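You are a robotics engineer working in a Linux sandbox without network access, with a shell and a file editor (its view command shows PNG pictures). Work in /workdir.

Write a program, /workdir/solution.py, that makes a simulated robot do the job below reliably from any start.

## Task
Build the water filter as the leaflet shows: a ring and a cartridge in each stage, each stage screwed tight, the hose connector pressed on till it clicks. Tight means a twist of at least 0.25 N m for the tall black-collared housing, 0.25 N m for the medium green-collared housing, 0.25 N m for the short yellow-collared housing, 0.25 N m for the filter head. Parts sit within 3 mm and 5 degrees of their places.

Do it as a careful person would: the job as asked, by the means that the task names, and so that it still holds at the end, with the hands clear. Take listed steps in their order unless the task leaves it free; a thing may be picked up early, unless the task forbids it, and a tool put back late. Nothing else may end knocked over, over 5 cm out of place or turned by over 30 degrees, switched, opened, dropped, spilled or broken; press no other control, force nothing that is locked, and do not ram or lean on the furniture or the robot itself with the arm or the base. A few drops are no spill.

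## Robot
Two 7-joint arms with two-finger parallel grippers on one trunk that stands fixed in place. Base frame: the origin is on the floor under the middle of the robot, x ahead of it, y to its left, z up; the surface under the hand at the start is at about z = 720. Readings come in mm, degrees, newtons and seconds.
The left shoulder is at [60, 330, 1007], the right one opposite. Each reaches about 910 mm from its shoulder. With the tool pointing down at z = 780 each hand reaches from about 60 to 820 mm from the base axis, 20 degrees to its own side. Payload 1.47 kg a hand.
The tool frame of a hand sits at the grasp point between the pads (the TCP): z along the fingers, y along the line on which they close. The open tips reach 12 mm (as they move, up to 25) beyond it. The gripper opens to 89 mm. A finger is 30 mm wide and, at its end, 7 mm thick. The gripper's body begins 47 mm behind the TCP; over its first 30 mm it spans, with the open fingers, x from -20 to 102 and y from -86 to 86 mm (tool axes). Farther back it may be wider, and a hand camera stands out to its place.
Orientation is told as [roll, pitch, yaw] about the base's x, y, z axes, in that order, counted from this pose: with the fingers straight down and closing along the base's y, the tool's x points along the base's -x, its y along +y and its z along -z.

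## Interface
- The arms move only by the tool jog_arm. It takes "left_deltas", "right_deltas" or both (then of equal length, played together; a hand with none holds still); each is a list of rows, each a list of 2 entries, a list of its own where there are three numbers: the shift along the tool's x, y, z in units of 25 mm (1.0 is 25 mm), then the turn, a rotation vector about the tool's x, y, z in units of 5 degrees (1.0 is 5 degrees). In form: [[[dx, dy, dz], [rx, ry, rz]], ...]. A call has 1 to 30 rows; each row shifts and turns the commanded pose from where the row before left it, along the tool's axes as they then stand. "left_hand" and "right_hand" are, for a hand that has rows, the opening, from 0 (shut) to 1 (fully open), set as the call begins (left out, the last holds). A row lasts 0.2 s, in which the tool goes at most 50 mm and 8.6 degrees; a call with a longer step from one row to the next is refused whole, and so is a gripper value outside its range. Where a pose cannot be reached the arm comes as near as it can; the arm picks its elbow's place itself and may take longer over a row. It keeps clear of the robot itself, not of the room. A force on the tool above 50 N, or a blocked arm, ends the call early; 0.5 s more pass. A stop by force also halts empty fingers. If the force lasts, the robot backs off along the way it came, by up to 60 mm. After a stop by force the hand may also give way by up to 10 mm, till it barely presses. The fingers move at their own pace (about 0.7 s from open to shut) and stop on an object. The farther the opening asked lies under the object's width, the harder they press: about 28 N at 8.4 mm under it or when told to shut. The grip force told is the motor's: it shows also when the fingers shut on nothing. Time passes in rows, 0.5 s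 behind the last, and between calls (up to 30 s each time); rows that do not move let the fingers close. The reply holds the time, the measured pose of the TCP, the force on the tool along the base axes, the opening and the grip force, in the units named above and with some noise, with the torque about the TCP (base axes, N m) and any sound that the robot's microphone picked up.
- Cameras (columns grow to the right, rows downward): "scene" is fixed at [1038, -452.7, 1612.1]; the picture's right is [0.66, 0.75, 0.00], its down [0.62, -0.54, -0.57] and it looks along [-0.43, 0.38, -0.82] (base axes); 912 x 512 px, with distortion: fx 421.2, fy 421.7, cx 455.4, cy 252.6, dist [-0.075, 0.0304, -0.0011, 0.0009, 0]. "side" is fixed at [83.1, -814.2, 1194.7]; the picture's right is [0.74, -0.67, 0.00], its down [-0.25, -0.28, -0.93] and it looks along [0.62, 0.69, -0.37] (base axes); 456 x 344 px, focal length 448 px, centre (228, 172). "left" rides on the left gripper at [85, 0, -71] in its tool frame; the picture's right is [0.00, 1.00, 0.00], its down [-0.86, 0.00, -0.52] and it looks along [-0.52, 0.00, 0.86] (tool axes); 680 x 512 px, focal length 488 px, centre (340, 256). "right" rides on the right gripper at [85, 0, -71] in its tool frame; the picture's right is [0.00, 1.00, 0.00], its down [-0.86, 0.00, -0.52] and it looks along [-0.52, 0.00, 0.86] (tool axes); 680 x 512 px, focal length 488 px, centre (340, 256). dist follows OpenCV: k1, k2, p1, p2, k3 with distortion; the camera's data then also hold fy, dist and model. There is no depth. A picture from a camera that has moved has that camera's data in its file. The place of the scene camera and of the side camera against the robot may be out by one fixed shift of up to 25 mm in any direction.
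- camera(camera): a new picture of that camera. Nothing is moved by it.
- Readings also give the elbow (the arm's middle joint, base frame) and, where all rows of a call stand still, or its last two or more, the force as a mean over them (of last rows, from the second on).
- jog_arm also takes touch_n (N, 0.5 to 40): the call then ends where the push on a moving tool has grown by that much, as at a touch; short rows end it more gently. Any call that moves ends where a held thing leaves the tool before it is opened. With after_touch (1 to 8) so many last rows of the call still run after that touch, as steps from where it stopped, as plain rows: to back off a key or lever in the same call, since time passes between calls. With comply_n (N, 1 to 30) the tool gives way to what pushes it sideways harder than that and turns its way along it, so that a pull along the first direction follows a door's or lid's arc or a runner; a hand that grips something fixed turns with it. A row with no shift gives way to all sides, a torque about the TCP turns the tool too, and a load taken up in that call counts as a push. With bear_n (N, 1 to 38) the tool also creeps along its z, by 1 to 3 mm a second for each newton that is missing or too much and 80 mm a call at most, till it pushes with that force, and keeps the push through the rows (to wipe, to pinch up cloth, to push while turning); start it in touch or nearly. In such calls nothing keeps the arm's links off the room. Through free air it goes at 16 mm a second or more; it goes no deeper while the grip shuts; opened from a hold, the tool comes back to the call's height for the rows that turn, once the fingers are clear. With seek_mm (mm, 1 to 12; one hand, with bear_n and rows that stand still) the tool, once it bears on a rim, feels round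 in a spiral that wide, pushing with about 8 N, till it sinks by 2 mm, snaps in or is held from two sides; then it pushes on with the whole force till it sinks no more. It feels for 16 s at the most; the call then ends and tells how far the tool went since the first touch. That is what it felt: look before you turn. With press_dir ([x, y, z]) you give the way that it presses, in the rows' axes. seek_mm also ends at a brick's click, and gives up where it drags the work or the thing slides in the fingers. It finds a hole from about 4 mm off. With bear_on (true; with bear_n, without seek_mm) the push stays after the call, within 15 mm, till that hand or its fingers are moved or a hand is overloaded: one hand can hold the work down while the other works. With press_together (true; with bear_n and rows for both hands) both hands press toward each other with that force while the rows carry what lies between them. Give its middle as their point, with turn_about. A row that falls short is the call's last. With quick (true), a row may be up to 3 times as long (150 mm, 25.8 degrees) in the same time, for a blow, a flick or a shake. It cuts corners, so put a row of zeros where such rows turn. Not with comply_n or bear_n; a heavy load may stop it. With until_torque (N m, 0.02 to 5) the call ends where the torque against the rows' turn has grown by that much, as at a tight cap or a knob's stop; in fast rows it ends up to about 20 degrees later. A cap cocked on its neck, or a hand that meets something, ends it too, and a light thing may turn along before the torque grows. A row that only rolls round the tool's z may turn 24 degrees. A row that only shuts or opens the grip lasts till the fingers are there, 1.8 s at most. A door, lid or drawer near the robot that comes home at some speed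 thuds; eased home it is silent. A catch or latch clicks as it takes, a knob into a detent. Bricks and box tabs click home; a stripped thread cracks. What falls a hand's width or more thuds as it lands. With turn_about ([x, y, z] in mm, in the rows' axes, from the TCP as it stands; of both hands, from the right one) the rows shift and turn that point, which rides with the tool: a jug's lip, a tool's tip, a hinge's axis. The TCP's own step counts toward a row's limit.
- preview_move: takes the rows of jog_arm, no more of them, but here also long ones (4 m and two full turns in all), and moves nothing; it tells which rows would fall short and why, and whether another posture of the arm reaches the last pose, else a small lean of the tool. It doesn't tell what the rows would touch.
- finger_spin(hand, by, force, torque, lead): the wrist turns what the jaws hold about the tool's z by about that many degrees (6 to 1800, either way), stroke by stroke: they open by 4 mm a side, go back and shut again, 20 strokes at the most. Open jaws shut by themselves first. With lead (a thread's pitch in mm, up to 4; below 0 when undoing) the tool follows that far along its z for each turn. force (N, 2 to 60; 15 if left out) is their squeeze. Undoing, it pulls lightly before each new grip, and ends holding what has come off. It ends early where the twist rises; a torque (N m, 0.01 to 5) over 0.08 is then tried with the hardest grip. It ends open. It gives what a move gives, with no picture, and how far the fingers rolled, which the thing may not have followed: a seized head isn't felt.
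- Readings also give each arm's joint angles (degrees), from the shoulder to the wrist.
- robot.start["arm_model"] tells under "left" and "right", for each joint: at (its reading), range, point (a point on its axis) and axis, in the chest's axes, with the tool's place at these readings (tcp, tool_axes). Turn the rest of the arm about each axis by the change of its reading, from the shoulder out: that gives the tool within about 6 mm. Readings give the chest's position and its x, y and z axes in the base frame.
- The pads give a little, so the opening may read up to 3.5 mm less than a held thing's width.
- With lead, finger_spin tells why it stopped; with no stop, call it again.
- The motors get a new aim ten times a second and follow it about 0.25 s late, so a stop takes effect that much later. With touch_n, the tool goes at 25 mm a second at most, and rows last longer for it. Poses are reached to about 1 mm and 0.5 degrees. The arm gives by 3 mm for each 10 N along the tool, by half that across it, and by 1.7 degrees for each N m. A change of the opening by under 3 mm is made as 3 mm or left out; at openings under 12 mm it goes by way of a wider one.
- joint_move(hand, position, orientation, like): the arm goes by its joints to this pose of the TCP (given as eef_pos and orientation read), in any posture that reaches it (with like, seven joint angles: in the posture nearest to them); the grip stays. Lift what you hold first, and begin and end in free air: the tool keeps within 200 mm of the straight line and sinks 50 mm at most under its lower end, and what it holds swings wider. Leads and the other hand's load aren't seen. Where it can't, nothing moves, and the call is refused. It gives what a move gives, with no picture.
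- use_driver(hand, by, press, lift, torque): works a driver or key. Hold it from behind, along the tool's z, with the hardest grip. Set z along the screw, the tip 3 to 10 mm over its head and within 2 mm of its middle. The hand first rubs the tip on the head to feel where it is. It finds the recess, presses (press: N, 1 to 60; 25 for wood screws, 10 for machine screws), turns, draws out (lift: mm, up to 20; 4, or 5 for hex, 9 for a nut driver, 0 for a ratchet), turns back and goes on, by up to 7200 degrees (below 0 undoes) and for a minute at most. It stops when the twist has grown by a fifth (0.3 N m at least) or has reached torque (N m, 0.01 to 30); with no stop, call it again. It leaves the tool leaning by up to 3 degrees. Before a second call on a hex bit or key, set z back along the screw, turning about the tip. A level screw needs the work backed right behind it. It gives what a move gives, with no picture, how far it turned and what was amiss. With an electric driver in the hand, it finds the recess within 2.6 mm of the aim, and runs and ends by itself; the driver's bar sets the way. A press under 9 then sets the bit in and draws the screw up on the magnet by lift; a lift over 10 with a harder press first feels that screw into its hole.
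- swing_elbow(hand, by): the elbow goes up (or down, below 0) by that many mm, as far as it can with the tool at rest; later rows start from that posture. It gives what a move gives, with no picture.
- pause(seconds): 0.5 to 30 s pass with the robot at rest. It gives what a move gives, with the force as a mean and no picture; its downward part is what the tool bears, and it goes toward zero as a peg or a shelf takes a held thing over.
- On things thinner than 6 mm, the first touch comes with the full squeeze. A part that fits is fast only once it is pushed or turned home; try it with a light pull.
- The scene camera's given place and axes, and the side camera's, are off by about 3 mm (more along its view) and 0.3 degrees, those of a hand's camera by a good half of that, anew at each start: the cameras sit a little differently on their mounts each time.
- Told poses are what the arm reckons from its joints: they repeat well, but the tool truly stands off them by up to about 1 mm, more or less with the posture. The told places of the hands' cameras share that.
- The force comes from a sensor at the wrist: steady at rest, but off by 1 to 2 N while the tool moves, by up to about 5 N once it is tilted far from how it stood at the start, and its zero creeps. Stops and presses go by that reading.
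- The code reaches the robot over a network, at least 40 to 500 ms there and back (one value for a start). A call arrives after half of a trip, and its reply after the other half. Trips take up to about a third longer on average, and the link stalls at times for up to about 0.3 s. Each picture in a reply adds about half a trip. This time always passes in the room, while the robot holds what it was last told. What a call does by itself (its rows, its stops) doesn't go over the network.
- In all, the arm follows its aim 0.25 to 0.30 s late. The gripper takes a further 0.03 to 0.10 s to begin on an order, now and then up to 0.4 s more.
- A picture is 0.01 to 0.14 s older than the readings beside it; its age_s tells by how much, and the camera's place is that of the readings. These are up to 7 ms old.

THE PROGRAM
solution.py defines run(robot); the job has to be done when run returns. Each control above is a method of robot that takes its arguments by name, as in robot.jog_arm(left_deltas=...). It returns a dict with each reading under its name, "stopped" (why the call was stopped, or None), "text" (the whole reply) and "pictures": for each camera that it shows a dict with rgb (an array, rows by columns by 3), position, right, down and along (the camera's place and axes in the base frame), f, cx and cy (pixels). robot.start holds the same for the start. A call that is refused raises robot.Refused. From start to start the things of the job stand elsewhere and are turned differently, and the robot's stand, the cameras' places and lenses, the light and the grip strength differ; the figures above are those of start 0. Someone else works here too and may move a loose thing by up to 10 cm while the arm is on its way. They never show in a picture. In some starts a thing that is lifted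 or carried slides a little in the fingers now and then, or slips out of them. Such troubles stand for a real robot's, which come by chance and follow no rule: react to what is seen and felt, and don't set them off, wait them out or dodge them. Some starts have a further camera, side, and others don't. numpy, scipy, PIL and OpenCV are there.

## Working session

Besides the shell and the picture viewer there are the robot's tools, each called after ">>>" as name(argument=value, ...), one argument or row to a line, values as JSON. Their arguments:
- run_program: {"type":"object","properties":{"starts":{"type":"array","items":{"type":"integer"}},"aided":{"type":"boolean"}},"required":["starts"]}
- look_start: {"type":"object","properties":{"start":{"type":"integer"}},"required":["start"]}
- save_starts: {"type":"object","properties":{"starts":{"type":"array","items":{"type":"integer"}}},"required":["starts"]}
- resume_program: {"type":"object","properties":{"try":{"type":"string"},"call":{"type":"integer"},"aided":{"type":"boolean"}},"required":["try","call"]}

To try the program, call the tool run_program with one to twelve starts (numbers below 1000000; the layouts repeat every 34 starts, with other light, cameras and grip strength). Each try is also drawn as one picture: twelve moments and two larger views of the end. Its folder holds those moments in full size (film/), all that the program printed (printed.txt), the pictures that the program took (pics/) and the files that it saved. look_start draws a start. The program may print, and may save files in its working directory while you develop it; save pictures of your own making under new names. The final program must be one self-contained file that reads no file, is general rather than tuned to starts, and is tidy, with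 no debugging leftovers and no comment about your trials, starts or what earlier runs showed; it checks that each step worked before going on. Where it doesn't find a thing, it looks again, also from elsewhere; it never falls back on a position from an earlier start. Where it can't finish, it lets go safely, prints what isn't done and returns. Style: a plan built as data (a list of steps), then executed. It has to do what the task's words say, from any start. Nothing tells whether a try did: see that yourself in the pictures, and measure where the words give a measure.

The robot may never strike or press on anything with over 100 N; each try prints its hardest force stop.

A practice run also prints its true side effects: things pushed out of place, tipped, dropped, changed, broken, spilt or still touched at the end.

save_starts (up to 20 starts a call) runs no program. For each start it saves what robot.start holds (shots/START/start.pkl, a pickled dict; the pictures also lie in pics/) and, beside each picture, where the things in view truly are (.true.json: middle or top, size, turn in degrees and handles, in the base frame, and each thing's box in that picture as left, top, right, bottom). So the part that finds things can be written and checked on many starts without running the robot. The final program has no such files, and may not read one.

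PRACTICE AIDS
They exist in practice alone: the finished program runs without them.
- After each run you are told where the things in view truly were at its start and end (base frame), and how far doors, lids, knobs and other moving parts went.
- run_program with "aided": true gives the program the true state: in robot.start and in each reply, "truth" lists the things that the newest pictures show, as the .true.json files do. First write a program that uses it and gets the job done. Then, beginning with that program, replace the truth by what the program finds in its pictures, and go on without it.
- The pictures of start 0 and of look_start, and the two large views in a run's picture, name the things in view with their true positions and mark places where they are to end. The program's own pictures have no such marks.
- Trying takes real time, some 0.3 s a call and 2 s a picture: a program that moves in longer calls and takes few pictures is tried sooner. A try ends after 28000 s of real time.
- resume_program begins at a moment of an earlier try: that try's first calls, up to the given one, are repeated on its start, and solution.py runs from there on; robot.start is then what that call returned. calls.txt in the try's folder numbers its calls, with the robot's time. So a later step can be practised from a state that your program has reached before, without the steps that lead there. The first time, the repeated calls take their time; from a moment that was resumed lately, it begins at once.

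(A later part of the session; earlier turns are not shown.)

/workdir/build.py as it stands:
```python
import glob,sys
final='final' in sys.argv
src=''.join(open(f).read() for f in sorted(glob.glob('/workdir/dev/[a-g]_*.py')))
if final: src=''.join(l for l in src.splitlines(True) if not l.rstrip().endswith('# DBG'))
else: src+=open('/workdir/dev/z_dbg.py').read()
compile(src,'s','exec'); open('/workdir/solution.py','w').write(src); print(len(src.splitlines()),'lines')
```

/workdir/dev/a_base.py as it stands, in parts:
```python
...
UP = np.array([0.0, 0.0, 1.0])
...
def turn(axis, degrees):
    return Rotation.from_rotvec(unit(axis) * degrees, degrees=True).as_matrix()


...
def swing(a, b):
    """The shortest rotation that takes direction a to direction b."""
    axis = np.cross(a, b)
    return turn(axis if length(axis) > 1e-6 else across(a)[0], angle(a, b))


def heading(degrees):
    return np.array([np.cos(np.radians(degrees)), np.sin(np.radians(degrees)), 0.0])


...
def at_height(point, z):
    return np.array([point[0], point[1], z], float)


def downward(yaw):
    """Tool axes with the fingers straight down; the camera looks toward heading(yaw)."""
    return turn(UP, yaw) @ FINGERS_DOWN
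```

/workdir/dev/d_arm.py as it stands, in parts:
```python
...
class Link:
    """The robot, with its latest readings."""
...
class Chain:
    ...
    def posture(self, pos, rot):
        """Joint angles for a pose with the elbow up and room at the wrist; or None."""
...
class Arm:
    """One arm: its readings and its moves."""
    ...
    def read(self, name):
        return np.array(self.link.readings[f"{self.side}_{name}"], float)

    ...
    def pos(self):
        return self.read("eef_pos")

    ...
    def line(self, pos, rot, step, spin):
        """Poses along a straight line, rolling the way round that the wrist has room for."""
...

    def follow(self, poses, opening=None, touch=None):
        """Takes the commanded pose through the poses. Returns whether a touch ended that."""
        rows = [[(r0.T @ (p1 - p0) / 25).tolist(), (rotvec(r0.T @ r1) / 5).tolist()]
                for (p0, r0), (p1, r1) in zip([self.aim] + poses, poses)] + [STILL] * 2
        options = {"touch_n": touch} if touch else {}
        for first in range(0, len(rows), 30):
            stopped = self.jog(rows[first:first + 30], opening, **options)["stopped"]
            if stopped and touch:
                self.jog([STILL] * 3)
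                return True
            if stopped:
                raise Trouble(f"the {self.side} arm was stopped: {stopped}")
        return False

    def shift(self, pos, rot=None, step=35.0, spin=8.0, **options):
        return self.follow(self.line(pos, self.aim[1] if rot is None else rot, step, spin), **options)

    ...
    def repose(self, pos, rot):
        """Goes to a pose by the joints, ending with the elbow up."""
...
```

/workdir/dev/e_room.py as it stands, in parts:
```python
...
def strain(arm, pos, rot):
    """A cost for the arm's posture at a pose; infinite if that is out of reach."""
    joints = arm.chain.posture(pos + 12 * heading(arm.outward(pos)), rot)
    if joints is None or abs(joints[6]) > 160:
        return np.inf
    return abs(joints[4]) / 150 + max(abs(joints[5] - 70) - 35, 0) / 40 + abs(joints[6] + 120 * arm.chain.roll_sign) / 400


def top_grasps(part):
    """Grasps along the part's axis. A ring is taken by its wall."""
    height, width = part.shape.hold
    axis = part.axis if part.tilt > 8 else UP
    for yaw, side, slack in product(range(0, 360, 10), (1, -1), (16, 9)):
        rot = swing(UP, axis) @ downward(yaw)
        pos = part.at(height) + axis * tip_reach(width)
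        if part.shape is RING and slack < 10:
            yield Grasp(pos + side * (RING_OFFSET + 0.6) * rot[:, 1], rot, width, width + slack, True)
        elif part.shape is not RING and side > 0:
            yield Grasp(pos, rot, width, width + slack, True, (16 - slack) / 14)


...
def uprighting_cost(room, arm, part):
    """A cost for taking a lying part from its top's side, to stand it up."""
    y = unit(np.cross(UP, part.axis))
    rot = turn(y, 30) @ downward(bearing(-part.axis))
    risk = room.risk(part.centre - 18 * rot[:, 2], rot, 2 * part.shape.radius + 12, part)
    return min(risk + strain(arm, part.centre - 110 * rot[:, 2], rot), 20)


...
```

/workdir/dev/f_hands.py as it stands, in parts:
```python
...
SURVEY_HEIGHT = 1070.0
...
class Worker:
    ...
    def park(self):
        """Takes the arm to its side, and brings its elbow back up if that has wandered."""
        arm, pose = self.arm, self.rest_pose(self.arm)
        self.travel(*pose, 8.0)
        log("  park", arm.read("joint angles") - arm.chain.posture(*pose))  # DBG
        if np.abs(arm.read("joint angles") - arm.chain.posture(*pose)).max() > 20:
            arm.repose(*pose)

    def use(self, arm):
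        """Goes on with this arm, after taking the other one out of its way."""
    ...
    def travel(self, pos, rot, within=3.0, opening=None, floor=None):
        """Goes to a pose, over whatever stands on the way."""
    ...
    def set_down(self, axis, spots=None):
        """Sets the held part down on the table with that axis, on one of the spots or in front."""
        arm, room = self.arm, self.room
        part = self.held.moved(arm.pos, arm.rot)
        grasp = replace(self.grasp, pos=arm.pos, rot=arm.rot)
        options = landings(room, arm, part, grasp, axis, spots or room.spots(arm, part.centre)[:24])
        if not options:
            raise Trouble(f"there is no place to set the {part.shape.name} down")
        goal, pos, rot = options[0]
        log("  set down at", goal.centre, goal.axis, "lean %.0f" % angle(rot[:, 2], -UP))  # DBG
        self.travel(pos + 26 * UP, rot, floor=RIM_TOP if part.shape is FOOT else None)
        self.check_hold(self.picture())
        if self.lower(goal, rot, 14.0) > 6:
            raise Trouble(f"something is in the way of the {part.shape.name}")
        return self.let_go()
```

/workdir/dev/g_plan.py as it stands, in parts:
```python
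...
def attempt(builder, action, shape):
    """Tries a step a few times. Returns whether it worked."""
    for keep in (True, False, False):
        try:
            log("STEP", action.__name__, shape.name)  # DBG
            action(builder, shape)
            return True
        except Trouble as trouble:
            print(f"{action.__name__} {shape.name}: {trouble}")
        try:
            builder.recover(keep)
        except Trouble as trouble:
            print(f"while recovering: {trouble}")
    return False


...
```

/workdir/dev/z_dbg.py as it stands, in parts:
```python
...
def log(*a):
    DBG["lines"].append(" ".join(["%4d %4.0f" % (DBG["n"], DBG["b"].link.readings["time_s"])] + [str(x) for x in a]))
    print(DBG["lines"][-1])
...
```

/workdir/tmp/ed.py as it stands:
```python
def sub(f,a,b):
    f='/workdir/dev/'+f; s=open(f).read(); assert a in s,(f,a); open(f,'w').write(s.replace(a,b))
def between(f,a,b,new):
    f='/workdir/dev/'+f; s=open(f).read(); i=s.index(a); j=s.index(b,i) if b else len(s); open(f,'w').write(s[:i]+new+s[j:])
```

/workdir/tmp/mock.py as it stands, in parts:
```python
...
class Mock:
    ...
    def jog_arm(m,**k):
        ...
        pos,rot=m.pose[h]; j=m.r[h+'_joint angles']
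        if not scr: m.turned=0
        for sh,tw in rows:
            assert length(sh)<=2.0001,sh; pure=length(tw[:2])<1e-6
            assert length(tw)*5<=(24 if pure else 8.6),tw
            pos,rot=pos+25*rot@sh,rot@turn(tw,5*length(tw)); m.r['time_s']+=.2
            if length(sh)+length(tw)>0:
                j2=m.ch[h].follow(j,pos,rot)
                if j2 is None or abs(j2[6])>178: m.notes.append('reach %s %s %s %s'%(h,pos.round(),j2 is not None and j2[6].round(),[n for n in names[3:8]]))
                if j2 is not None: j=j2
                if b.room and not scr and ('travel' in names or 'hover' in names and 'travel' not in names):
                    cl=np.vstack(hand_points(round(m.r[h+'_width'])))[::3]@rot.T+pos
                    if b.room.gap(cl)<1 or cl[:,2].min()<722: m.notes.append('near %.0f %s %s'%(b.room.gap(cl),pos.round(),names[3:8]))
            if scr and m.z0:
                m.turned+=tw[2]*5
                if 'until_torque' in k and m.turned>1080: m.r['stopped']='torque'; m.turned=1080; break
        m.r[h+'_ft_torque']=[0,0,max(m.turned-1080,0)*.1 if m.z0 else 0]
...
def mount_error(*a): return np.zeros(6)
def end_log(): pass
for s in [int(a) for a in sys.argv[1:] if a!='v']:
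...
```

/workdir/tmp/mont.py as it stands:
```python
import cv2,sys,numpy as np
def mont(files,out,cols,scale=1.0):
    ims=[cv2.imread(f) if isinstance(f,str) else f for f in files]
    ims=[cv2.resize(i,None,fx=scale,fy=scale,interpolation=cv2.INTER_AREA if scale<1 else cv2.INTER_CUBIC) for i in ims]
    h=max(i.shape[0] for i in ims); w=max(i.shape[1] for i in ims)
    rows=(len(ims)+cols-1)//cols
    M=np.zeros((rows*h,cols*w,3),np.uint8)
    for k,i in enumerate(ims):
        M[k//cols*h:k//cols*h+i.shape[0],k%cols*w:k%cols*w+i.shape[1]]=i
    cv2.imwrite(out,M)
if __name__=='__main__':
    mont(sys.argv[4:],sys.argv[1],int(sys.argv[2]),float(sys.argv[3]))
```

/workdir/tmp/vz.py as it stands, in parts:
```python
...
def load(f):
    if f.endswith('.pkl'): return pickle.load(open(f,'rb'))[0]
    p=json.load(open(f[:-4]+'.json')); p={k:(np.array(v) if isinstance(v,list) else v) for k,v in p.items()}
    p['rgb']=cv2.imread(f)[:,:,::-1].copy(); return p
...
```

```bash
cd /workdir; export OMP_NUM_THREADS=1 OPENBLAS_NUM_THREADS=1; cat > tmp/a.py <<'E'
from r import *
S=pickle.load(open('/workdir/shots/2/start.pkl','rb'))
class FR: start=S
link=Link(FR); R=Arm(link,'right'); c=R.chain
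print(c.points.round(),c.axes.round(2),c.zero)
# feasibility map: lean, lean direction (relative to outward) and distance; joints 4,5,6
for lean in (30,60):
  for d in (330,380,430,500,600,700):
    row=[]
    for az in range(0,181,30):
        z=turn(np.cross(-UP,heading(az)),lean)@-UP
        best=None
        for roll in (90,-90):
            rot=swing(-UP,z)@downward(roll)
            j=c.posture(np.array([60+d,-330,760.]),rot)
            if j is not None: best=j
        row.append('      -       ' if best is None else '%4.0f%5.0f%5.0f'%tuple(best[3:6]))
    print(lean,d,' |'.join(row))
E
python3 tmp/a.py; timeout 200 python3 -u tmp/mock.py 2 v | head -8| cut -c1-200
```

```text
[[  60. -330. 1007.]
 [  60. -330. 1007.]
 [  45. -445. 1276.]
 [  90. -420. 1289.]
 [ 373. -217. 1249.]
 [ 373. -217. 1249.]
 [ 432. -168. 1152.]] [[ 0.    0.    1.  ]
 [-0.99  0.13  0.  ]
 [-0.05 -0.39  0.92]
 [-0.53  0.79  0.31]
 [ 0.73  0.61 -0.32]
 [-0.64  0.77  0.  ]
 [-0.    0.   -1.  ]] [  82.72  -23.21  -51.57  124.63  -18.94   71.28 -140.12]
30 330       -        | 159  116   16 | 158   75   29 | 150   46   40 | 140   27   51 | 133   12   58 | 130    0   61
30 380  168    0  -31 | 151  111   13 | 149   70   27 | 141   43   41 | 130   25   53 | 122   12   62 | 118    0   65
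30 430  158    0  -26 | 142  104    7 | 141   63   26 | 131   39   42 | 119   23   57 | 109   11   67 | 106    0   71
30 500  145    0  -18 | 135   63   -4 | 128   51   25 | 116   34   45 | 102   21   63 |  90   10   75 |  85    0   80
30 600  123    0   -7 | 118   33    4 | 107   36   30 |  90   27   54 |  68   18   76 |  40    9   97 |      -       
30 700   98    0    5 |  93   20   16 |  78   26   40 |  46   21   71 |      -        |      -        |      -       
60 330       -        | 167  123   57 | 153   80   57 | 137   49   66 | 119   29   80 | 105   14   91 | 100    0   96
60 380       -        | 159  126   54 | 146   82   55 | 128   49   67 | 108   29   83 |  91   14   98 |  84    0  103
60 430  157    0  -85 | 151  128   49 | 138   81   52 | 119   49   67 |  96   29   87 |  74   15  105 |  64    0  113
60 500  146    0  -73 | 137  128   40 | 125   78   47 | 104   47   69 |  74   29   95 |      -        |      -       
60 600  128    0  -58 | 115  124   24 | 106   67   42 |  76   42   74 |      -        |      -        |      -       
60 700  106    0  -43 | 100   42  -15 |  80   54   43 |      -        |      -        |      -        |      -       
2 t 1512 calls 595 cpu 92 side: 16 | press connector: the connector could not be stood up press connector: the connector could not be stood up press connector: the connector could not be stood up Not 
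  30   68   set down at [400.   18.  752.5] [0. 0. 1.] lean 0
 422  845   grasp right side cost 1.8 lean 0 w 32 [0. 0. 1.]
 430  858   set down at [ 450. -328.  730.] [0. 0. 1.] lean 26
 528 1056   grasp right side cost 0.9 lean 0 w 27 [ 1.  -0.1  0. ]
 536 1069   set down at [ 450.  -208.   733.7] [ 1.  -0.1  0. ] lean 0
 546 1088   grasp right side cost 2.5 lean 0 w 27 [ 1.  -0.1  0. ]
 554 1100   set down at [ 450.  -208.   733.7] [ 1.  -0.1  0. ] lean 0
```

```bash
cd /workdir; export OMP_NUM_THREADS=1 OPENBLAS_NUM_THREADS=1; sed -i 's/room.risk(part.centre - 18 \* rot\[:, 2\], rot/room.risk(part.centre - 22 * rot[:, 2], rot/' dev/e_room.py
python3 - <<'E'
s=open('/workdir/tmp/mock.py').read()
s=s.replace("""m.notes.append('reach %s %s %s %s'%(h,pos.round(),j2 is not None and j2[6].round(),[n for n in names[3:8]]))""","""m.notes.append('reach %s %s z%s j%s %s %s'%(h,pos.round(),rot[:,2].round(1),j.round(),j2 is not None,[n for n in names[4:7]]))""")
s=s.replace("m.notes[:3]","m.notes[:1]")
open('/workdir/tmp/mock.py','w').write(s)
E
sed -i 's/for keep in (True, False, False):/for keep in (True, False, False)[:TRIES]:/' dev/g_plan.py; echo 'TRIES = 3' >> dev/z_dbg.py; sed -i 's/^def end_log(): pass/def end_log(): pass\nTRIES=1/' tmp/mock.py
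(timeout 500 python3 -u tmp/mock.py 2 9 17 27 v > tmp/o1.txt &  timeout 500 python3 -u tmp/mock.py 3 12 19 29 v > tmp/o2.txt; wait); cat tmp/o1.txt tmp/o2.txt | grep -v "752.5" | cut -c1-200
```

```text
2 t 1177 calls 444 cpu 12 side: 3 | The filter is built.
 422  845   grasp right side cost 1.8 lean 0 w 32 [0. 0. 1.]
 430  858   set down at [ 450. -328.  730.] [0. 0. 1.] lean 26
 528 1056   grasp right side cost 0.9 lean 0 w 27 [ 1.  -0.1  0. ]
 536 1069   set down at [ 450.  -238.   733.7] [-0.4  0.9  0. ] lean 0
 546 1089   grasp right side cost 5.8 lean 30 w 25 [0. 0. 1.]
 554 1102   set down at [ 415. -238.  743.] [0. 0. 1.] lean 60
9 t 1174 calls 434 cpu 11 side: 2 | The filter is built.
 512 1040   grasp right side cost 4.8 lean 19 w 46 [0.3 1.  0. ]
 520 1053   set down at [ 506.  -298.   733.7] [-0.6 -0.8  0. ] lean 19
 531 1081   grasp right side cost 7.5 lean 30 w 25 [0. 0. 1.]
 539 1094   set down at [ 471. -268.  743.] [0. 0. 1.] lean 60
17 t 1215 calls 456 cpu 14 side: 3 | The filter is built.
     126 reach left [410.  56. 921.] z[ 0.  0. -1.] j[166. -62. -87. 100. 118. -88.   0.] False ['follow', 'travel', 'view']
     126 reach left [405.  30. 921.] z[ 0.  0. -1.] j[166. -62. -87. 100. 118. -88.   0.] False ['follow', 'travel', 'view']
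     126 reach left [405.  30. 921.] z[ 0.  0. -1.] j[166. -62. -87. 100. 118. -88.   0.] False ['follow', 'travel', 'view']
 111  230   grasp left side cost 4.6 lean 50 w 55 [0. 0. 1.]
 119  242   set down at [460.  370.  753.5] [0. 0. 1.] lean 40
 541 1096   grasp right side cost 2.7 lean 7 w 46 [-0.5 -0.8  0. ]
 549 1109   set down at [ 460.  -200.   733.7] [-0.7  0.7  0. ] lean 7
 559 1131   grasp right side cost 6.1 lean 30 w 25 [0. 0. 1.]
 567 1143   set down at [ 425. -200.  743.] [0. 0. 1.] lean 60
27 t 1224 calls 459 cpu 15 side: 4 | The filter is built.
 111  228   grasp left side cost 0.3 lean 0 w 55 [ 0.9 -0.5  0. ]
 119  241   set down at [453.  337.  747.5] [ 0.7 -0.8  0. ] lean 0
 129  261   grasp left side cost 3.9 lean 50 w 55 [0. 0. 1.]
 137  274   set down at [453.  307.  753.5] [0. 0. 1.] lean 40
 546 1090   grasp right side cost 3.8 lean 20 w 46 [-0.1  1.   0. ]
 554 1102   set down at [ 453.  -173.   733.7] [-0.2 -1.   0. ] lean 20
 565 1131   grasp right side cost 6.5 lean 30 w 25 [0. 0. 1.]
 573 1143   set down at [ 418. -173.  743.] [0. 0. 1.] lean 60
3 t 1142 calls 431 cpu 11 side: 2 | The filter is built.
 510 1019   grasp right side cost 3.7 lean 9 w 46 [0.4 0.9 0. ]
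 518 1031   set down at [ 416.  -172.   733.7] [0.1 1.  0. ] lean 9
 528 1053   grasp right side cost 5.7 lean 30 w 25 [0. 0. 1.]
 536 1066   set down at [ 416. -142.  743.] [0. 0. 1.] lean 60
12 t 1171 calls 444 cpu 11 side: 3 | The filter is built.
  87  184   grasp right side cost 0.5 lean 10 w 32 [0. 0. 1.]
  95  197   set down at [453. -84. 744.] [0. 0. 1.] lean 10
 528 1053   grasp right side cost 1.1 lean 0 w 46 [-0.9 -0.3  0. ]
 536 1066   set down at [ 453.  -174.   733.7] [-0.8  0.6  0. ] lean 0
 546 1086   grasp right side cost 6.1 lean 30 w 25 [0. 0. 1.]
 554 1099   set down at [ 418. -174.  743.] [0. 0. 1.] lean 60
19 t 1201 calls 446 cpu 12 side: 3 | The filter is built.
     3 reach left [521. 202. 849.] z[ 0.5  0.2 -0.8] j[ 66.   9. -51. 140. -47.  13. 175.] True ['follow', 'travel', 'set_down']
     3 reach left [505. 201. 849.] z[ 0.5  0.3 -0.8] j[ 72.   6. -54. 141. -57.  20. 180.] True ['follow', 'travel', 'set_down']
     3 reach left [488. 199. 849.] z[ 0.5  0.4 -0.8] j[ 76.   4. -53. 142. -62.  27. 181.] True ['follow', 'travel', 'set_down']
 112  230   grasp left side cost 3.3 lean 30 w 55 [0. 0. 1.]
 120  243   set down at [378.  203.  753.5] [0. 0. 1.] lean 61
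 531 1074   grasp right side cost 2.0 lean 10 w 27 [ 0.9 -0.3  0. ]
 539 1087   set down at [ 448.  -307.   733.7] [-0.2 -1.   0. ] lean 8
 549 1111   grasp right side cost 6.5 lean 30 w 25 [0. 0. 1.]
 557 1123   set down at [ 413. -307.  743.] [0. 0. 1.] lean 60
29 t 1270 calls 474 cpu 16 side: 5 | The filter is built.
  87  183   grasp right side cost 0.4 lean 10 w 32 [0. 0. 1.]
  95  195   set down at [509. -79. 744.] [0. 0. 1.] lean 10
 130  265   grasp left side cost 3.9 lean 30 w 55 [0. 0. 1.]
 138  277   set down at [509.  311.  753.5] [0. 0. 1.] lean 60
 460  919   grasp right side cost 2.0 lean 10 w 32 [0. 0. 1.]
 468  932   set down at [ 509. -139.  730.] [0. 0. 1.] lean 10
 567 1136   grasp right side cost 4.5 lean 30 w 46 [-0.5  0.9  0. ]
 575 1148   set down at [ 509.  -169.   733.7] [-0.2 -1.   0. ] lean 30
 586 1177   grasp right side cost 7.4 lean 30 w 25 [0. 0. 1.]
 594 1189   set down at [ 474. -169.  743.] [0. 0. 1.] lean 60
```

```bash
cd /workdir; export OMP_NUM_THREADS=1 OPENBLAS_NUM_THREADS=1; cat > tmp/e.py <<'E'
from ed import *
f='e_room.py'
between(f,'    return abs(joints[4]) / 150','def top_grasps','''    _, _, _, elbow, forearm, wrist, roll = joints
    return (abs(forearm) / 150 + max(abs(wrist - 70) - 35, 0) / 40 + max(20 - wrist, 0) / 8
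            + max(elbow - 145, 0) / 10 + abs(roll + 120 * arm.chain.roll_sign) / 400)


''')
sub('d_arm.py','''    def follow(self, poses, opening''','''    def can_follow(self, poses):
        """Whether the joints have room for a path from the present posture."""
        joints = self.read("joint angles")
        for pose in poses:
            joints = self.chain.follow(joints, *pose)
            if joints is None or abs(joints[6]) > 175:
                return False
        return True

    def follow(self, poses, opening''')
sub('f_hands.py','''        goal, pos, rot = options[0]
''','''        goal, pos, rot = next((option for option in options[:30] if
                               arm.can_follow(arm.line(option[1] + 70 * UP, option[2], 40.0, 12.0))), options[0])
''')
between('f_hands.py','        self.travel(*pose, 8.0)','        log("  park"','''        try:
            self.travel(*pose, 8.0)
        except Trouble:
            arm.shift(at_height(arm.pos, max(arm.pos[2], SURVEY_HEIGHT)), arm.rot)
            arm.repose(*pose)
''')
E
python3 tmp/e.py; (timeout 570 python3 -u tmp/mock.py $(seq 0 2 33) > tmp/o1.txt &  timeout 570 python3 -u tmp/mock.py $(seq 1 2 33) > tmp/o2.txt; wait); cat tmp/o1.txt tmp/o2.txt | cut -c1-200 | sed 's/| The filter is built./ok/' 
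```

```text
0 t 1175 calls 444 cpu 11 side: 3 ok
2 t 1177 calls 444 cpu 12 side: 3 ok
4 t 1273 calls 483 cpu 18 side: 6 ok
6 t 1091 calls 407 cpu 5 side: 0 ok
8 t 1223 calls 449 cpu 9 side: 3 ok
10 t 1229 calls 459 cpu 15 side: 5 ok
12 t 1171 calls 444 cpu 11 side: 3 ok
14 t 1215 calls 457 cpu 13 side: 4 ok
16 t 1082 calls 405 cpu 5 side: 0 ok
18 t 1317 calls 497 cpu 19 side: 7 ok
20 t 1208 calls 457 cpu 15 side: 4 ok
22 t 1163 calls 433 cpu 13 side: 2 ok
24 t 1258 calls 471 cpu 15 side: 5 ok
26 t 1215 calls 458 cpu 13 side: 4 ok
28 t 1178 calls 445 cpu 10 side: 3 ok
30 t 1283 calls 483 cpu 17 side: 6 ok
32 t 1071 calls 405 cpu 5 side: 0 ok
1 t 1207 calls 446 cpu 12 side: 3 ok
3 t 1142 calls 432 cpu 10 side: 2 ok
5 t 1237 calls 459 cpu 12 side: 4 ok
7 t 1218 calls 457 cpu 12 side: 4 ok
9 t 1174 calls 434 cpu 10 side: 2 ok
11 t 1216 calls 458 cpu 12 side: 4 ok
13 t 1247 calls 470 cpu 15 side: 5 ok
15 t 1222 calls 458 cpu 14 side: 4 ok
17 t 1209 calls 457 cpu 15 side: 4 ok
19 t 1201 calls 446 cpu 11 side: 3 ok
     3 reach left [521. 202. 849.] z[ 0.5  0.2 -0.8] j[ 66.   9. -51. 140. -47.  13. 175.] True ['follow', 'travel', 'set_down']
     3 reach left [505. 201. 849.] z[ 0.5  0.3 -0.8] j[ 72.   6. -54. 141. -57.  20. 180.] True ['follow', 'travel', 'set_down']
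     3 reach left [488. 199. 849.] z[ 0.5  0.4 -0.8] j[ 76.   4. -53. 142. -62.  27. 181.] True ['follow', 'travel', 'set_down']
21 t 1234 calls 458 cpu 15 side: 4 ok
23 t 1162 calls 433 cpu 12 side: 2 ok
25 t 1248 calls 470 cpu 16 side: 5 ok
27 t 1224 calls 459 cpu 14 side: 4 ok
29 t 1282 calls 485 cpu 17 side: 6 ok
31 t 1283 calls 473 cpu 13 side: 5 ok
33 t 1177 calls 444 cpu 10 side: 3 ok
```

```bash
cd /workdir; python3 build.py
```

```text
1735 lines
```

>>> run_program(
  starts=[32,0,2,8,13,17,18,20],
  aided=true,
)

```text
start 32: the program ran to its end; ended at 1527 s after 786 calls; force stops 0; side effects: none; picture: runs/017_start32/film.png
truly, at the start (base frame, mm): filter foot middle [634.0, 70.0, 752.0], turned -95.0 degrees; sealing ring middle [558.0, -164.0, 739.0], turned -90.0 degrees; carbon cartridge middle [694.0, -90.0, 753.0], turned -90.0 degrees; sealing ring middle [557.0, -242.0, 739.0], turned -90.0 degrees; zeolite cartridge middle [624.0, -89.0, 749.0], turned -90.0 degrees; sealing ring middle [636.0, -164.0, 739.0], turned -90.0 degrees; felt cartridge middle [554.0, -89.0, 745.0], turned -90.0 degrees; sealing ring middle [635.0, -242.0, 739.0], turned -90.0 degrees; mesh cartridge middle [702.0, -165.0, 739.0], turned -90.0 degrees; tall black-collared housing middle [682.0, 326.0, 757.0], turned -90.0 degrees; medium green-collared housing middle [682.0, 234.0, 753.0], turned -90.0 degrees; short yellow-collared housing middle [578.0, 326.0, 749.0], turned -90.0 degrees; filter head middle [556.0, 240.0, 747.0], turned 114.0 degrees; hose connector middle [701.0, -243.0, 752.0], turned -90.0 degrees; cartridge board middle [624.0, -169.0, 728.0], turned -90.0 degrees; blue t-shirt middle [463.0, -456.0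, 765.0], its own corners (two of the hem, then the upper outer ends) [[563.0, -500.0, 722.0], [530.0, -481.0, 721.0], [560.0, -416.0, 750.0], [560.0, -431.0, 724.0]], the middle of its top edge [405.0, -434.0, 798.0], 12% lying open
truly, at the end (base frame, mm): filter foot middle [403.0, 69.0, 752.0], turned -116.0 degrees; sealing ring middle [404.0, 69.0, 774.0], turned -108.0 degrees; carbon cartridge middle [403.0, 69.0, 801.0], turned -92.0 degrees; sealing ring middle [403.0, 69.0, 831.0], turned -36.0 degrees; zeolite cartridge middle [403.0, 69.0, 854.0], turned -96.0 degrees; sealing ring middle [403.0, 68.0, 881.0], turned -39.0 degrees; felt cartridge middle [404.0, 69.0, 900.0], turned -99.0 degrees; sealing ring middle [404.0, 69.0, 922.0], turned -42.0 degrees; mesh cartridge middle [404.0, 69.0, 935.0], turned -105.0 degrees; tall black-collared housing middle [403.0, 69.0, 809.0], turned -151.0 degrees; medium green-collared housing middle [403.0, 69.0, 862.0], turned -156.0 degrees; short yellow-collared housing middle [403.0, 69.0, 908.0], turned -160.0 degrees; filter head middle [403.0, 69.0, 947.0], turned 47.0 degrees; hose connector middle [403.0, 69.0, 976.0], turned -32.0 degrees; blue t-shirt middle [463.0, -456.0, 765.0], its own corners (two of the hem, then the upper outer ends) [[563.0, -500.0, 722.0], [530.0, -481.0, 721.0], [560.0, -416.0, 750.0], [560.0, -431.0, 724.0]], the middle of its top edge [405.0, -434.0, 798.0], 12% lying open; green housing tray middle [630.0, 280.0, 728.0], turned -90.0 degrees

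start 0: the program ran to its end; ended at 1757 s after 889 calls; force stops 2, the hardest at 50 N; side effects: none; picture: runs/017_start0/film.png
truly, at the start (base frame, mm): filter foot middle [666.0, 36.0, 752.0], turned -85.0 degrees; sealing ring middle [562.0, -196.0, 739.0], turned -91.0 degrees; carbon cartridge middle [700.0, -125.0, 753.0], turned -91.0 degrees; sealing ring middle [560.0, -274.0, 739.0], turned -91.0 degrees; zeolite cartridge middle [626.0, -109.0, 749.0], turned -110.0 degrees; sealing ring middle [640.0, -198.0, 739.0], turned -91.0 degrees; felt cartridge middle [560.0, -121.0, 745.0], turned -91.0 degrees; sealing ring middle [638.0, -276.0, 739.0], turned -91.0 degrees; mesh cartridge middle [706.0, -200.0, 739.0], turned -91.0 degrees; tall black-collared housing middle [705.0, 273.0, 751.0], turned 167.0 degrees; medium green-collared housing middle [682.0, 184.0, 753.0], turned -90.0 degrees; short yellow-collared housing middle [574.0, 296.0, 749.0], turned -102.0 degrees; filter head middle [578.0, 184.0, 747.0], turned -90.0 degrees; hose connector middle [794.0, -342.0, 734.0], turned 138.0 degrees; cartridge board middle [627.0, -203.0, 728.0], turned -91.0 degrees; blue t-shirt middle [463.0, -506.0, 765.0], its own corners (two of the hem, then the upper outer ends) [[563.0, -550.0, 722.0], [530.0, -531.0, 721.0], [560.0, -466.0, 750.0], [560.0, -481.0, 724.0]], the middle of its top edge [405.0, -484.0, 798.0], 12% lying open
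truly, at the end (base frame, mm): filter foot middle [409.0, 37.0, 752.0], turned -104.0 degrees; sealing ring middle [410.0, 37.0, 774.0], turned -92.0 degrees; carbon cartridge middle [409.0, 37.0, 801.0], turned -84.0 degrees; sealing ring middle [409.0, 36.0, 831.0], turned -37.0 degrees; zeolite cartridge middle [409.0, 37.0, 854.0], turned -107.0 degrees; sealing ring middle [409.0, 36.0, 881.0], turned -41.0 degrees; felt cartridge middle [409.0, 37.0, 900.0], turned -88.0 degrees; sealing ring middle [409.0, 37.0, 922.0], turned -37.0 degrees; mesh cartridge middle [410.0, 37.0, 935.0], turned -89.0 degrees; tall black-collared housing middle [409.0, 37.0, 809.0], turned -137.0 degrees; medium green-collared housing middle [409.0, 37.0, 862.0], turned -156.0 degrees; short yellow-collared housing middle [409.0, 37.0, 908.0], turned -170.0 degrees; filter head middle [409.0, 37.0, 947.0], turned -150.0 degrees; hose connector middle [409.0, 37.0, 976.0], turned 57.0 degrees; blue t-shirt middle [463.0, -506.0, 765.0], its own corners (two of the hem, then the upper outer ends) [[563.0, -550.0, 722.0], [530.0, -531.0, 721.0], [560.0, -466.0, 750.0], [560.0, -481.0, 724.0]], the middle of its top edge [405.0, -484.0, 798.0], 12% lying open; green housing tray middle [630.0, 230.0, 728.0], turned -90.0 degrees

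start 2: the program ran to its end; ended at 1334 s after 765 calls; force stops 0; side effects: none; picture: runs/017_start2/film.png
truly, at the start (base frame, mm): filter foot middle [657.0, 18.0, 752.0], turned -96.0 degrees; sealing ring middle [557.0, -206.0, 739.0], turned -87.0 degrees; carbon cartridge middle [690.0, -125.0, 753.0], turned -87.0 degrees; sealing ring middle [561.0, -284.0, 739.0], turned -87.0 degrees; zeolite cartridge middle [644.0, -139.0, 749.0], turned -1.0 degrees; sealing ring middle [635.0, -202.0, 739.0], turned -87.0 degrees; felt cartridge middle [574.0, -117.0, 745.0], turned 31.0 degrees; sealing ring middle [639.0, -280.0, 739.0], turned -87.0 degrees; mesh cartridge middle [708.0, -328.0, 735.0], turned 26.0 degrees; tall black-collared housing middle [682.0, 276.0, 757.0], turned -90.0 degrees; medium green-collared housing middle [694.0, 198.0, 753.0], turned -12.0 degrees; short yellow-collared housing middle [578.0, 276.0, 749.0], turned -90.0 degrees; filter head middle [550.0, 163.0, 747.0], turned -120.0 degrees; hose connector middle [719.0, -196.0, 743.0], turned 82.0 degrees; green housing tray middle [630.0, 230.0, 728.0], turned -90.0 degrees; cartridge board middle [624.0, -208.0, 728.0], turned -87.0 degrees
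truly, at the end (base frame, mm): filter foot middle [400.0, 19.0, 752.0], turned -118.0 degrees; sealing ring middle [400.0, 20.0, 774.0], turned -91.0 degrees; carbon cartridge middle [399.0, 19.0, 801.0], turned -81.0 degrees; sealing ring middle [399.0, 19.0, 831.0], turned -36.0 degrees; zeolite cartridge middle [399.0, 19.0, 854.0], turned 1.0 degrees; sealing ring middle [400.0, 19.0, 881.0], turned -45.0 degrees; felt cartridge middle [399.0, 20.0, 900.0], turned 32.0 degrees; sealing ring middle [400.0, 19.0, 922.0], turned -34.0 degrees; mesh cartridge middle [400.0, 19.0, 935.0], turned 101.0 degrees; tall black-collared housing middle [400.0, 19.0, 809.0], turned -155.0 degrees; medium green-collared housing middle [400.0, 19.0, 862.0], turned -81.0 degrees; short yellow-collared housing middle [400.0, 19.0, 908.0], turned -160.0 degrees; filter head middle [400.0, 19.0, 947.0], turned 175.0 degrees; hose connector middle [400.0, 19.0, 976.0], turned -21.0 degrees; blue t-shirt middle [463.0, -506.0, 765.0], its own corners (two of the hem, then the upper outer ends) [[563.0, -550.0, 722.0], [530.0, -531.0, 721.0], [560.0, -466.0, 750.0], [561.0, -481.0, 724.0]], the middle of its top edge [403.0, -484.0, 797.0], 12% lying open; green housing tray middle [630.0, 230.0, 728.0], turned -90.0 degrees

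start 8: the program ran to its end; ended at 1753 s after 866 calls; force stops 0; side effects: none; picture: runs/017_start8/film.png
truly, at the start (base frame, mm): filter foot middle [661.0, 179.0, 752.0], turned 10.0 degrees; sealing ring middle [614.0, -50.0, 739.0], turned -90.0 degrees; carbon cartridge middle [750.0, 25.0, 753.0], turned -90.0 degrees; sealing ring middle [614.0, -128.0, 739.0], turned -90.0 degrees; zeolite cartridge middle [680.0, 25.0, 749.0], turned -90.0 degrees; sealing ring middle [692.0, -50.0, 739.0], turned -90.0 degrees; felt cartridge middle [628.0, 31.0, 745.0], turned -12.0 degrees; sealing ring middle [692.0, -128.0, 739.0], turned -90.0 degrees; mesh cartridge middle [758.0, -50.0, 739.0], turned -90.0 degrees; tall black-collared housing middle [719.0, 431.0, 757.0], turned -88.0 degrees; medium green-collared housing middle [723.0, 339.0, 753.0], turned -88.0 degrees; short yellow-collared housing middle [606.0, 448.0, 749.0], turned 56.0 degrees; filter head middle [626.0, 312.0, 747.0], turned 60.0 degrees; hose connector middle [797.0, -109.0, 739.0], turned -49.0 degrees; blue t-shirt middle [513.0, -356.0, 765.0], its own corners (two of the hem, then the upper outer ends) [[613.0, -400.0, 722.0], [580.0, -381.0, 721.0], [610.0, -316.0, 750.0], [610.0, -331.0, 724.0]], the middle of its top edge [455.0, -334.0, 798.0], 12% lying open; green housing tray middle [669.0, 383.0, 728.0], turned -88.0 degrees
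truly, at the end (base frame, mm): filter foot middle [457.0, 70.0, 752.0], turned -14.0 degrees; sealing ring middle [458.0, 69.0, 774.0], turned -111.0 degrees; carbon cartridge middle [457.0, 70.0, 801.0], turned -73.0 degrees; sealing ring middle [458.0, 69.0, 831.0], turned -37.0 degrees; zeolite cartridge middle [458.0, 70.0, 854.0], turned -137.0 degrees; sealing ring middle [458.0, 70.0, 881.0], turned -40.0 degrees; felt cartridge middle [458.0, 69.0, 900.0], turned -63.0 degrees; sealing ring middle [458.0, 70.0, 922.0], turned -42.0 degrees; mesh cartridge middle [457.0, 70.0, 935.0], turned -92.0 degrees; tall black-collared housing middle [457.0, 70.0, 809.0], turned -144.0 degrees; medium green-collared housing middle [457.0, 70.0, 862.0], turned -108.0 degrees; short yellow-collared housing middle [457.0, 70.0, 908.0], turned 34.0 degrees; filter head middle [457.0, 70.0, 947.0], turned 3.0 degrees; hose connector middle [457.0, 70.0, 976.0], turned -48.0 degrees; blue t-shirt middle [513.0, -356.0, 765.0], its own corners (two of the hem, then the upper outer ends) [[613.0, -400.0, 722.0], [580.0, -381.0, 721.0], [610.0, -316.0, 750.0], [610.0, -331.0, 724.0]], the middle of its top edge [455.0, -334.0, 798.0], 12% lying open; green housing tray middle [669.0, 383.0, 728.0], turned -88.0 degrees

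start 13: the program ran to its end; ended at 1539 s after 879 calls; force stops 0; side effects: none; picture: runs/017_start13/film.png
truly, at the start (base frame, mm): filter foot middle [696.0, 122.0, 752.0], turned -100.0 degrees; sealing ring middle [610.0, -93.0, 739.0], turned -91.0 degrees; carbon cartridge middle [747.0, -20.0, 753.0], turned -91.0 degrees; sealing ring middle [609.0, -171.0, 739.0], turned -91.0 degrees; zeolite cartridge middle [677.0, -19.0, 749.0], turned -91.0 degrees; sealing ring middle [688.0, -94.0, 739.0], turned -91.0 degrees; felt cartridge middle [607.0, -18.0, 745.0], turned -91.0 degrees; sealing ring middle [687.0, -172.0, 739.0], turned -91.0 degrees; mesh cartridge middle [763.0, -225.0, 735.0], turned -143.0 degrees; tall black-collared housing middle [751.0, 400.0, 751.0], turned 137.0 degrees; medium green-collared housing middle [709.0, 269.0, 753.0], turned 10.0 degrees; short yellow-collared housing middle [611.0, 362.0, 749.0], turned -57.0 degrees; filter head middle [628.0, 284.0, 747.0], turned -90.0 degrees; hose connector middle [750.0, -123.0, 743.0], turned -171.0 degrees; blue t-shirt middle [513.0, -406.0, 765.0], its own corners (two of the hem, then the upper outer ends) [[613.0, -450.0, 722.0], [580.0, -431.0, 721.0], [610.0, -366.0, 750.0], [610.0, -381.0, 724.0]], the middle of its top edge [455.0, -384.0, 798.0], 12% lying open
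truly, at the end (base frame, mm): filter foot middle [456.0, 71.0, 752.0], turned -121.0 degrees; sealing ring middle [457.0, 72.0, 774.0], turned -105.0 degrees; carbon cartridge middle [456.0, 72.0, 801.0], turned 14.0 degrees; sealing ring middle [456.0, 71.0, 831.0], turned -37.0 degrees; zeolite cartridge middle [456.0, 72.0, 854.0], turned -93.0 degrees; sealing ring middle [457.0, 71.0, 881.0], turned -40.0 degrees; felt cartridge middle [457.0, 71.0, 900.0], turned -91.0 degrees; sealing ring middle [457.0, 71.0, 922.0], turned -67.0 degrees; mesh cartridge middle [457.0, 71.0, 935.0], turned -74.0 degrees; tall black-collared housing middle [456.0, 71.0, 809.0], turned -141.0 degrees; medium green-collared housing middle [456.0, 71.0, 862.0], turned -51.0 degrees; short yellow-collared housing middle [456.0, 71.0, 908.0], turned -118.0 degrees; filter head middle [456.0, 71.0, 947.0], turned -141.0 degrees; hose connector middle [456.0, 71.0, 976.0], turned -12.0 degrees; blue t-shirt middle [513.0, -406.0, 765.0], its own corners (two of the hem, then the upper outer ends) [[613.0, -450.0, 722.0], [580.0, -431.0, 721.0], [610.0, -366.0, 750.0], [610.0, -381.0, 724.0]], the middle of its top edge [455.0, -384.0, 798.0], 12% lying open; green housing tray middle [680.0, 330.0, 728.0], turned -90.0 degrees

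start 17: the program ran to its end; ended at 1503 s after 862 calls; force stops 0; side effects: none; picture: runs/017_start17/film.png
truly, at the start (base frame, mm): filter foot middle [652.0, 115.0, 752.0], turned -92.0 degrees; sealing ring middle [564.0, -100.0, 739.0], turned -90.0 degrees; carbon cartridge middle [700.0, -25.0, 753.0], turned -90.0 degrees; sealing ring middle [564.0, -178.0, 739.0], turned -90.0 degrees; zeolite cartridge middle [630.0, -25.0, 749.0], turned -90.0 degrees; sealing ring middle [642.0, -100.0, 739.0], turned -90.0 degrees; felt cartridge middle [560.0, -25.0, 745.0], turned -90.0 degrees; sealing ring middle [642.0, -178.0, 739.0], turned -90.0 degrees; mesh cartridge middle [744.0, -230.0, 735.0], turned -6.0 degrees; tall black-collared housing middle [674.0, 366.0, 752.0], turned -109.0 degrees; medium green-collared housing middle [664.0, 269.0, 753.0], turned -97.0 degrees; short yellow-collared housing middle [571.0, 372.0, 749.0], turned -97.0 degrees; filter head middle [563.0, 258.0, 747.0], turned -130.0 degrees; hose connector middle [773.0, -200.0, 734.0], turned -33.0 degrees; blue t-shirt middle [463.0, -406.0, 765.0], its own corners (two of the hem, then the upper outer ends) [[563.0, -450.0, 722.0], [530.0, -431.0, 721.0], [560.0, -366.0, 750.0], [560.0, -381.0, 724.0]], the middle of its top edge [405.0, -384.0, 798.0], 12% lying open; green housing tray middle [617.0, 321.0, 728.0], turned -97.0 degrees
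truly, at the end (base frame, mm): filter foot middle [410.0, 70.0, 752.0], turned -113.0 degrees; sealing ring middle [410.0, 70.0, 774.0], turned -110.0 degrees; carbon cartridge middle [409.0, 70.0, 801.0], turned -93.0 degrees; sealing ring middle [409.0, 70.0, 831.0], turned -33.0 degrees; zeolite cartridge middle [409.0, 69.0, 854.0], turned -94.0 degrees; sealing ring middle [409.0, 70.0, 881.0], turned -36.0 degrees; felt cartridge middle [409.0, 69.0, 900.0], turned -97.0 degrees; sealing ring middle [409.0, 69.0, 922.0], turned -37.0 degrees; mesh cartridge middle [409.0, 69.0, 935.0], turned -29.0 degrees; tall black-collared housing middle [410.0, 70.0, 809.0], turned -67.0 degrees; medium green-collared housing middle [410.0, 70.0, 862.0], turned -159.0 degrees; short yellow-collared housing middle [410.0, 70.0, 908.0], turned -162.0 degrees; filter head middle [410.0, 69.0, 947.0], turned 171.0 degrees; hose connector middle [410.0, 70.0, 976.0], turned -137.0 degrees; blue t-shirt middle [463.0, -406.0, 765.0], its own corners (two of the hem, then the upper outer ends) [[563.0, -450.0, 722.0], [530.0, -431.0, 721.0], [560.0, -366.0, 750.0], [560.0, -381.0, 724.0]], the middle of its top edge [405.0, -384.0, 798.0], 12% lying open; green housing tray middle [617.0, 321.0, 728.0], turned -97.0 degrees

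start 18: the program ran to its end; ended at 229 s after 120 calls; force stops 0; side effects: none; picture: runs/017_start18/film.png
truly, at the start (base frame, mm): filter foot middle [709.0, 75.0, 752.0], turned 93.0 degrees; sealing ring middle [664.0, -150.0, 739.0], turned -90.0 degrees; carbon cartridge middle [800.0, -75.0, 753.0], turned -90.0 degrees; sealing ring middle [664.0, -228.0, 739.0], turned -90.0 degrees; zeolite cartridge middle [730.0, -75.0, 749.0], turned -90.0 degrees; sealing ring middle [742.0, -150.0, 739.0], turned -90.0 degrees; felt cartridge middle [660.0, -75.0, 745.0], turned -90.0 degrees; sealing ring middle [742.0, -228.0, 739.0], turned -90.0 degrees; mesh cartridge middle [808.0, -150.0, 739.0], turned -90.0 degrees; tall black-collared housing middle [774.0, 311.0, 757.0], turned -92.0 degrees; medium green-collared housing middle [771.0, 219.0, 753.0], turned -92.0 degrees; short yellow-collared housing middle [652.0, 333.0, 749.0], turned 179.0 degrees; filter head middle [667.0, 223.0, 747.0], turned -92.0 degrees; hose connector middle [871.0, -225.0, 734.0], turned -29.0 degrees; blue t-shirt middle [563.0, -456.0, 765.0], its own corners (two of the hem, then the upper outer ends) [[663.0, -500.0, 722.0], [630.0, -481.0, 721.0], [660.0, -416.0, 750.0], [660.0, -431.0, 724.0]], the middle of its top edge [505.0, -434.0, 798.0], 12% lying open; cartridge board middle [730.0, -155.0, 728.0], turned -90.0 degrees
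truly, at the end (base frame, mm): filter foot middle [470.0, 69.0, 752.0], turned 76.0 degrees; sealing ring middle [470.0, 70.0, 774.0], turned -90.0 degrees; carbon cartridge middle [772.0, -65.0, 753.0], turned -90.0 degrees; sealing ring middle [664.0, -228.0, 739.0], turned -90.0 degrees; zeolite cartridge middle [730.0, -75.0, 749.0], turned -90.0 degrees; sealing ring middle [742.0, -150.0, 739.0], turned -90.0 degrees; felt cartridge middle [660.0, -75.0, 745.0], turned -90.0 degrees; sealing ring middle [742.0, -228.0, 739.0], turned -90.0 degrees; mesh cartridge middle [808.0, -150.0, 739.0], turned -90.0 degrees; tall black-collared housing middle [774.0, 311.0, 757.0], turned -92.0 degrees; medium green-collared housing middle [771.0, 219.0, 753.0], turned -92.0 degrees; short yellow-collared housing middle [652.0, 333.0, 749.0], turned 179.0 degrees; filter head middle [667.0, 223.0, 747.0], turned -92.0 degrees; hose connector middle [871.0, -225.0, 734.0], turned -29.0 degrees; blue t-shirt middle [563.0, -456.0, 765.0], its own corners (two of the hem, then the upper outer ends) [[663.0, -500.0, 722.0], [630.0, -481.0, 721.0], [660.0, -416.0, 750.0], [660.0, -431.0, 724.0]], the middle of its top edge [505.0, -434.0, 798.0], 12% lying open

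start 20: the program ran to its end; ended at 1654 s after 792 calls; force stops 0; side effects: none; picture: runs/017_start20/film.png
truly, at the start (base frame, mm): filter foot middle [632.0, 34.0, 752.0], turned -82.0 degrees; sealing ring middle [558.0, -202.0, 739.0], turned -92.0 degrees; carbon cartridge middle [692.0, -118.0, 753.0], turned 67.0 degrees; sealing ring middle [555.0, -280.0, 739.0], turned -92.0 degrees; zeolite cartridge middle [627.0, -129.0, 749.0], turned -92.0 degrees; sealing ring middle [636.0, -205.0, 739.0], turned -92.0 degrees; felt cartridge middle [557.0, -127.0, 745.0], turned -92.0 degrees; sealing ring middle [633.0, -283.0, 739.0], turned -92.0 degrees; mesh cartridge middle [702.0, -207.0, 739.0], turned -92.0 degrees; tall black-collared housing middle [711.0, 274.0, 751.0], turned 16.0 degrees; medium green-collared housing middle [683.0, 183.0, 753.0], turned -89.0 degrees; short yellow-collared housing middle [600.0, 298.0, 749.0], turned -33.0 degrees; filter head middle [552.0, 195.0, 747.0], turned 122.0 degrees; hose connector middle [797.0, -245.0, 733.0], turned -165.0 degrees; green housing tray middle [631.0, 229.0, 728.0], turned -89.0 degrees; cartridge board middle [624.0, -209.0, 728.0], turned -92.0 degrees
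truly, at the end (base frame, mm): filter foot middle [399.0, 36.0, 752.0], turned -106.0 degrees; sealing ring middle [398.0, 37.0, 774.0], turned -90.0 degrees; carbon cartridge middle [399.0, 36.0, 801.0], turned 71.0 degrees; sealing ring middle [399.0, 36.0, 831.0], turned -39.0 degrees; zeolite cartridge middle [399.0, 36.0, 854.0], turned -94.0 degrees; sealing ring middle [399.0, 37.0, 881.0], turned -48.0 degrees; felt cartridge middle [399.0, 36.0, 900.0], turned -55.0 degrees; sealing ring middle [399.0, 36.0, 922.0], turned -39.0 degrees; mesh cartridge middle [399.0, 36.0, 935.0], turned -94.0 degrees; tall black-collared housing middle [399.0, 36.0, 809.0], turned 57.0 degrees; medium green-collared housing middle [399.0, 36.0, 862.0], turned -159.0 degrees; short yellow-collared housing middle [399.0, 36.0, 908.0], turned -104.0 degrees; filter head middle [399.0, 36.0, 947.0], turned 58.0 degrees; hose connector middle [798.0, -244.0, 733.0], turned -166.0 degrees; blue t-shirt middle [463.0, -506.0, 765.0], its own corners (two of the hem, then the upper outer ends) [[563.0, -550.0, 722.0], [530.0, -531.0, 721.0], [560.0, -466.0, 750.0], [560.0, -481.0, 724.0]], the middle of its top edge [405.0, -484.0, 798.0], 12% lying open; green housing tray middle [631.0, 229.0, 728.0], turned -89.0 degrees
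```

```bash
cd /workdir; for s in 32 0 2 8 13 17 18 20; do echo "== $s"; grep -v "^ *[0-9]* *[0-9]* " runs/017_start$s/printed.txt | grep -v "^ *$" | cut -c1-140; grep "  ! " runs/017_start$s/printed.txt | cut -c1-170 | head -5; done; grep -A14 "first touch" runs/017_start32/printed.txt | cut -c1-170 | head -32
```

```text
== 32
The filter is built.
 764 1488    ! jog_arm {'heard': 'snap'}
== 0
press connector: the connector does not sit in its place
press connector: the connector does not sit in its place
The filter is built.
 770 1552    ! jog_arm {'heard': 'snap'}
 803 1612    ! jog_arm {'heard': 'pop'}
 827 1651    ! jog_arm {'stopped': 'stopped in row 3 (left hand): the force on the tool passed its limit at 50 N (the readings are from after the stop); the commanded pos
 828 1653    ! jog_arm {'stops so far': '1, the hardest at 50 N'}
 829 1654    ! jog_arm {'stops so far': '1, the hardest at 50 N'}
== 2
The filter is built.
 745 1301    ! jog_arm {'heard': 'snap'}
== 8
put mesh cartridge: the mesh cartridge caught on the rim
press connector: the connector does not sit in its place
The filter is built.
 794 1622    ! jog_arm {'heard': 'snap'}
 827 1685    ! jog_arm {'heard': 'pop'}
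 848 1720    ! jog_arm {'heard': 'snap'}
== 13
lay ring: the right arm was stopped: stopped in row 7 (right hand): the held thing left the tool; the commanded pose is now the measured one
press connector: the right arm was stopped: stopped in row 5 (right hand): the held thing left the tool; the commanded pose is now the measu
The filter is built.
 600 1072    ! jog_arm {'stopped': 'stopped in row 7 (right hand): the held thing left the tool; the commanded pose is now the measured one'}
 798 1410    ! jog_arm {'stopped': 'stopped in row 5 (right hand): the held thing left the tool; the commanded pose is now the measured one'}
 862 1512    ! jog_arm {'heard': 'snap'}
== 17
put head: the head caught on the rim
The filter is built.
 842 1472    ! jog_arm {'heard': 'snap'}
== 18
put carbon cartridge: the right arm fell short of [ 789. -132.  960.]
put carbon cartridge: the right arm fell short of [ 789. -132.  960.]
put carbon cartridge: the right arm fell short of [ 789. -132.  960.]
Not done: put carbon cartridge, put tall housing, screw tall housing, lay ring, put zeolite cartridge, put medium housing, screw medium hous
  97  195    ! jog_arm {'right hand out of reach, approached as far as the arm can': 'row 4 (row 4: the arm is stretched; short by 26.0 mm and 4.0 degrees)'}
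  98  196    ! jog_arm {'right hand out of reach, approached as far as the arm can': 'row 1 (row 1: the arm is stretched; short by 26.0 mm and 4.0 degrees)'}
  99  197    ! jog_arm {'right hand out of reach, approached as far as the arm can': 'row 1 (row 1: the arm is stretched; short by 26.0 mm and 4.0 degrees)'}
 106  207    ! jog_arm {'right hand out of reach, approached as far as the arm can': 'row 4 (row 4: the arm is stretched; short by 27.0 mm and 4.0 degrees)'}
 107  208    ! jog_arm {'right hand out of reach, approached as far as the arm can': 'row 1 (row 1: the arm is stretched; short by 27.0 mm and 4.0 degrees)'}
== 20
put tall housing: the fingers met something on their way to the tall housing
put medium housing: the medium housing does not sit in its place
put head: the head caught on the rim
press connector: the fingers met something on their way to the connector
press connector: the fingers did not close on the connector
press connector: the fingers met something on their way to the connector
Not done: press connector
 756 1475   first touch 7.567055287825042
 757 1477     press [0.3 0.2 7.6] [2.2 0.8 0.1] 
 758 1479     press [0.2 0.2 7.6] [1.5 0.  3.4] 
 759 1480     press [0.2 0.3 7.5] [ 0.9 -1.3  6.5] 
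 760 1482     press [0.1 0.3 7.5] [-0.1 -2.2  9.6] 
 761 1484     press [0.1 0.3 6.8] [-0.4 -1.6 12.6] 
 762 1485     press [0.1 0.4 6.3] [-0.7 -2.  15.4] 
 763 1487     press [0.4 0.7 6. ] [-1.1 -2.3 16.9] 
 764 1488    ! jog_arm {'heard': 'snap'}
 764 1488     press [0.9 0.5 1. ] [-0.2 -2.2 13.6] {'heard': 'snap'}
 765 1490     press [0.6 0.5 0.9] [ 0.2 -3.1 15.7] 
 766 1492     press [0.6 0.5 0.8] [-2.  -5.2 19.5] 
 767 1493     press [0.6 0.5 0.6] [-3.  -6.5 22.6] 
 768 1495     press [0.5 0.5 0.6] [-3.7 -7.5 26. ] 
 769 1497     press [0.5 0.5 0.6] [-4.5 -8.7 29.2] 
```

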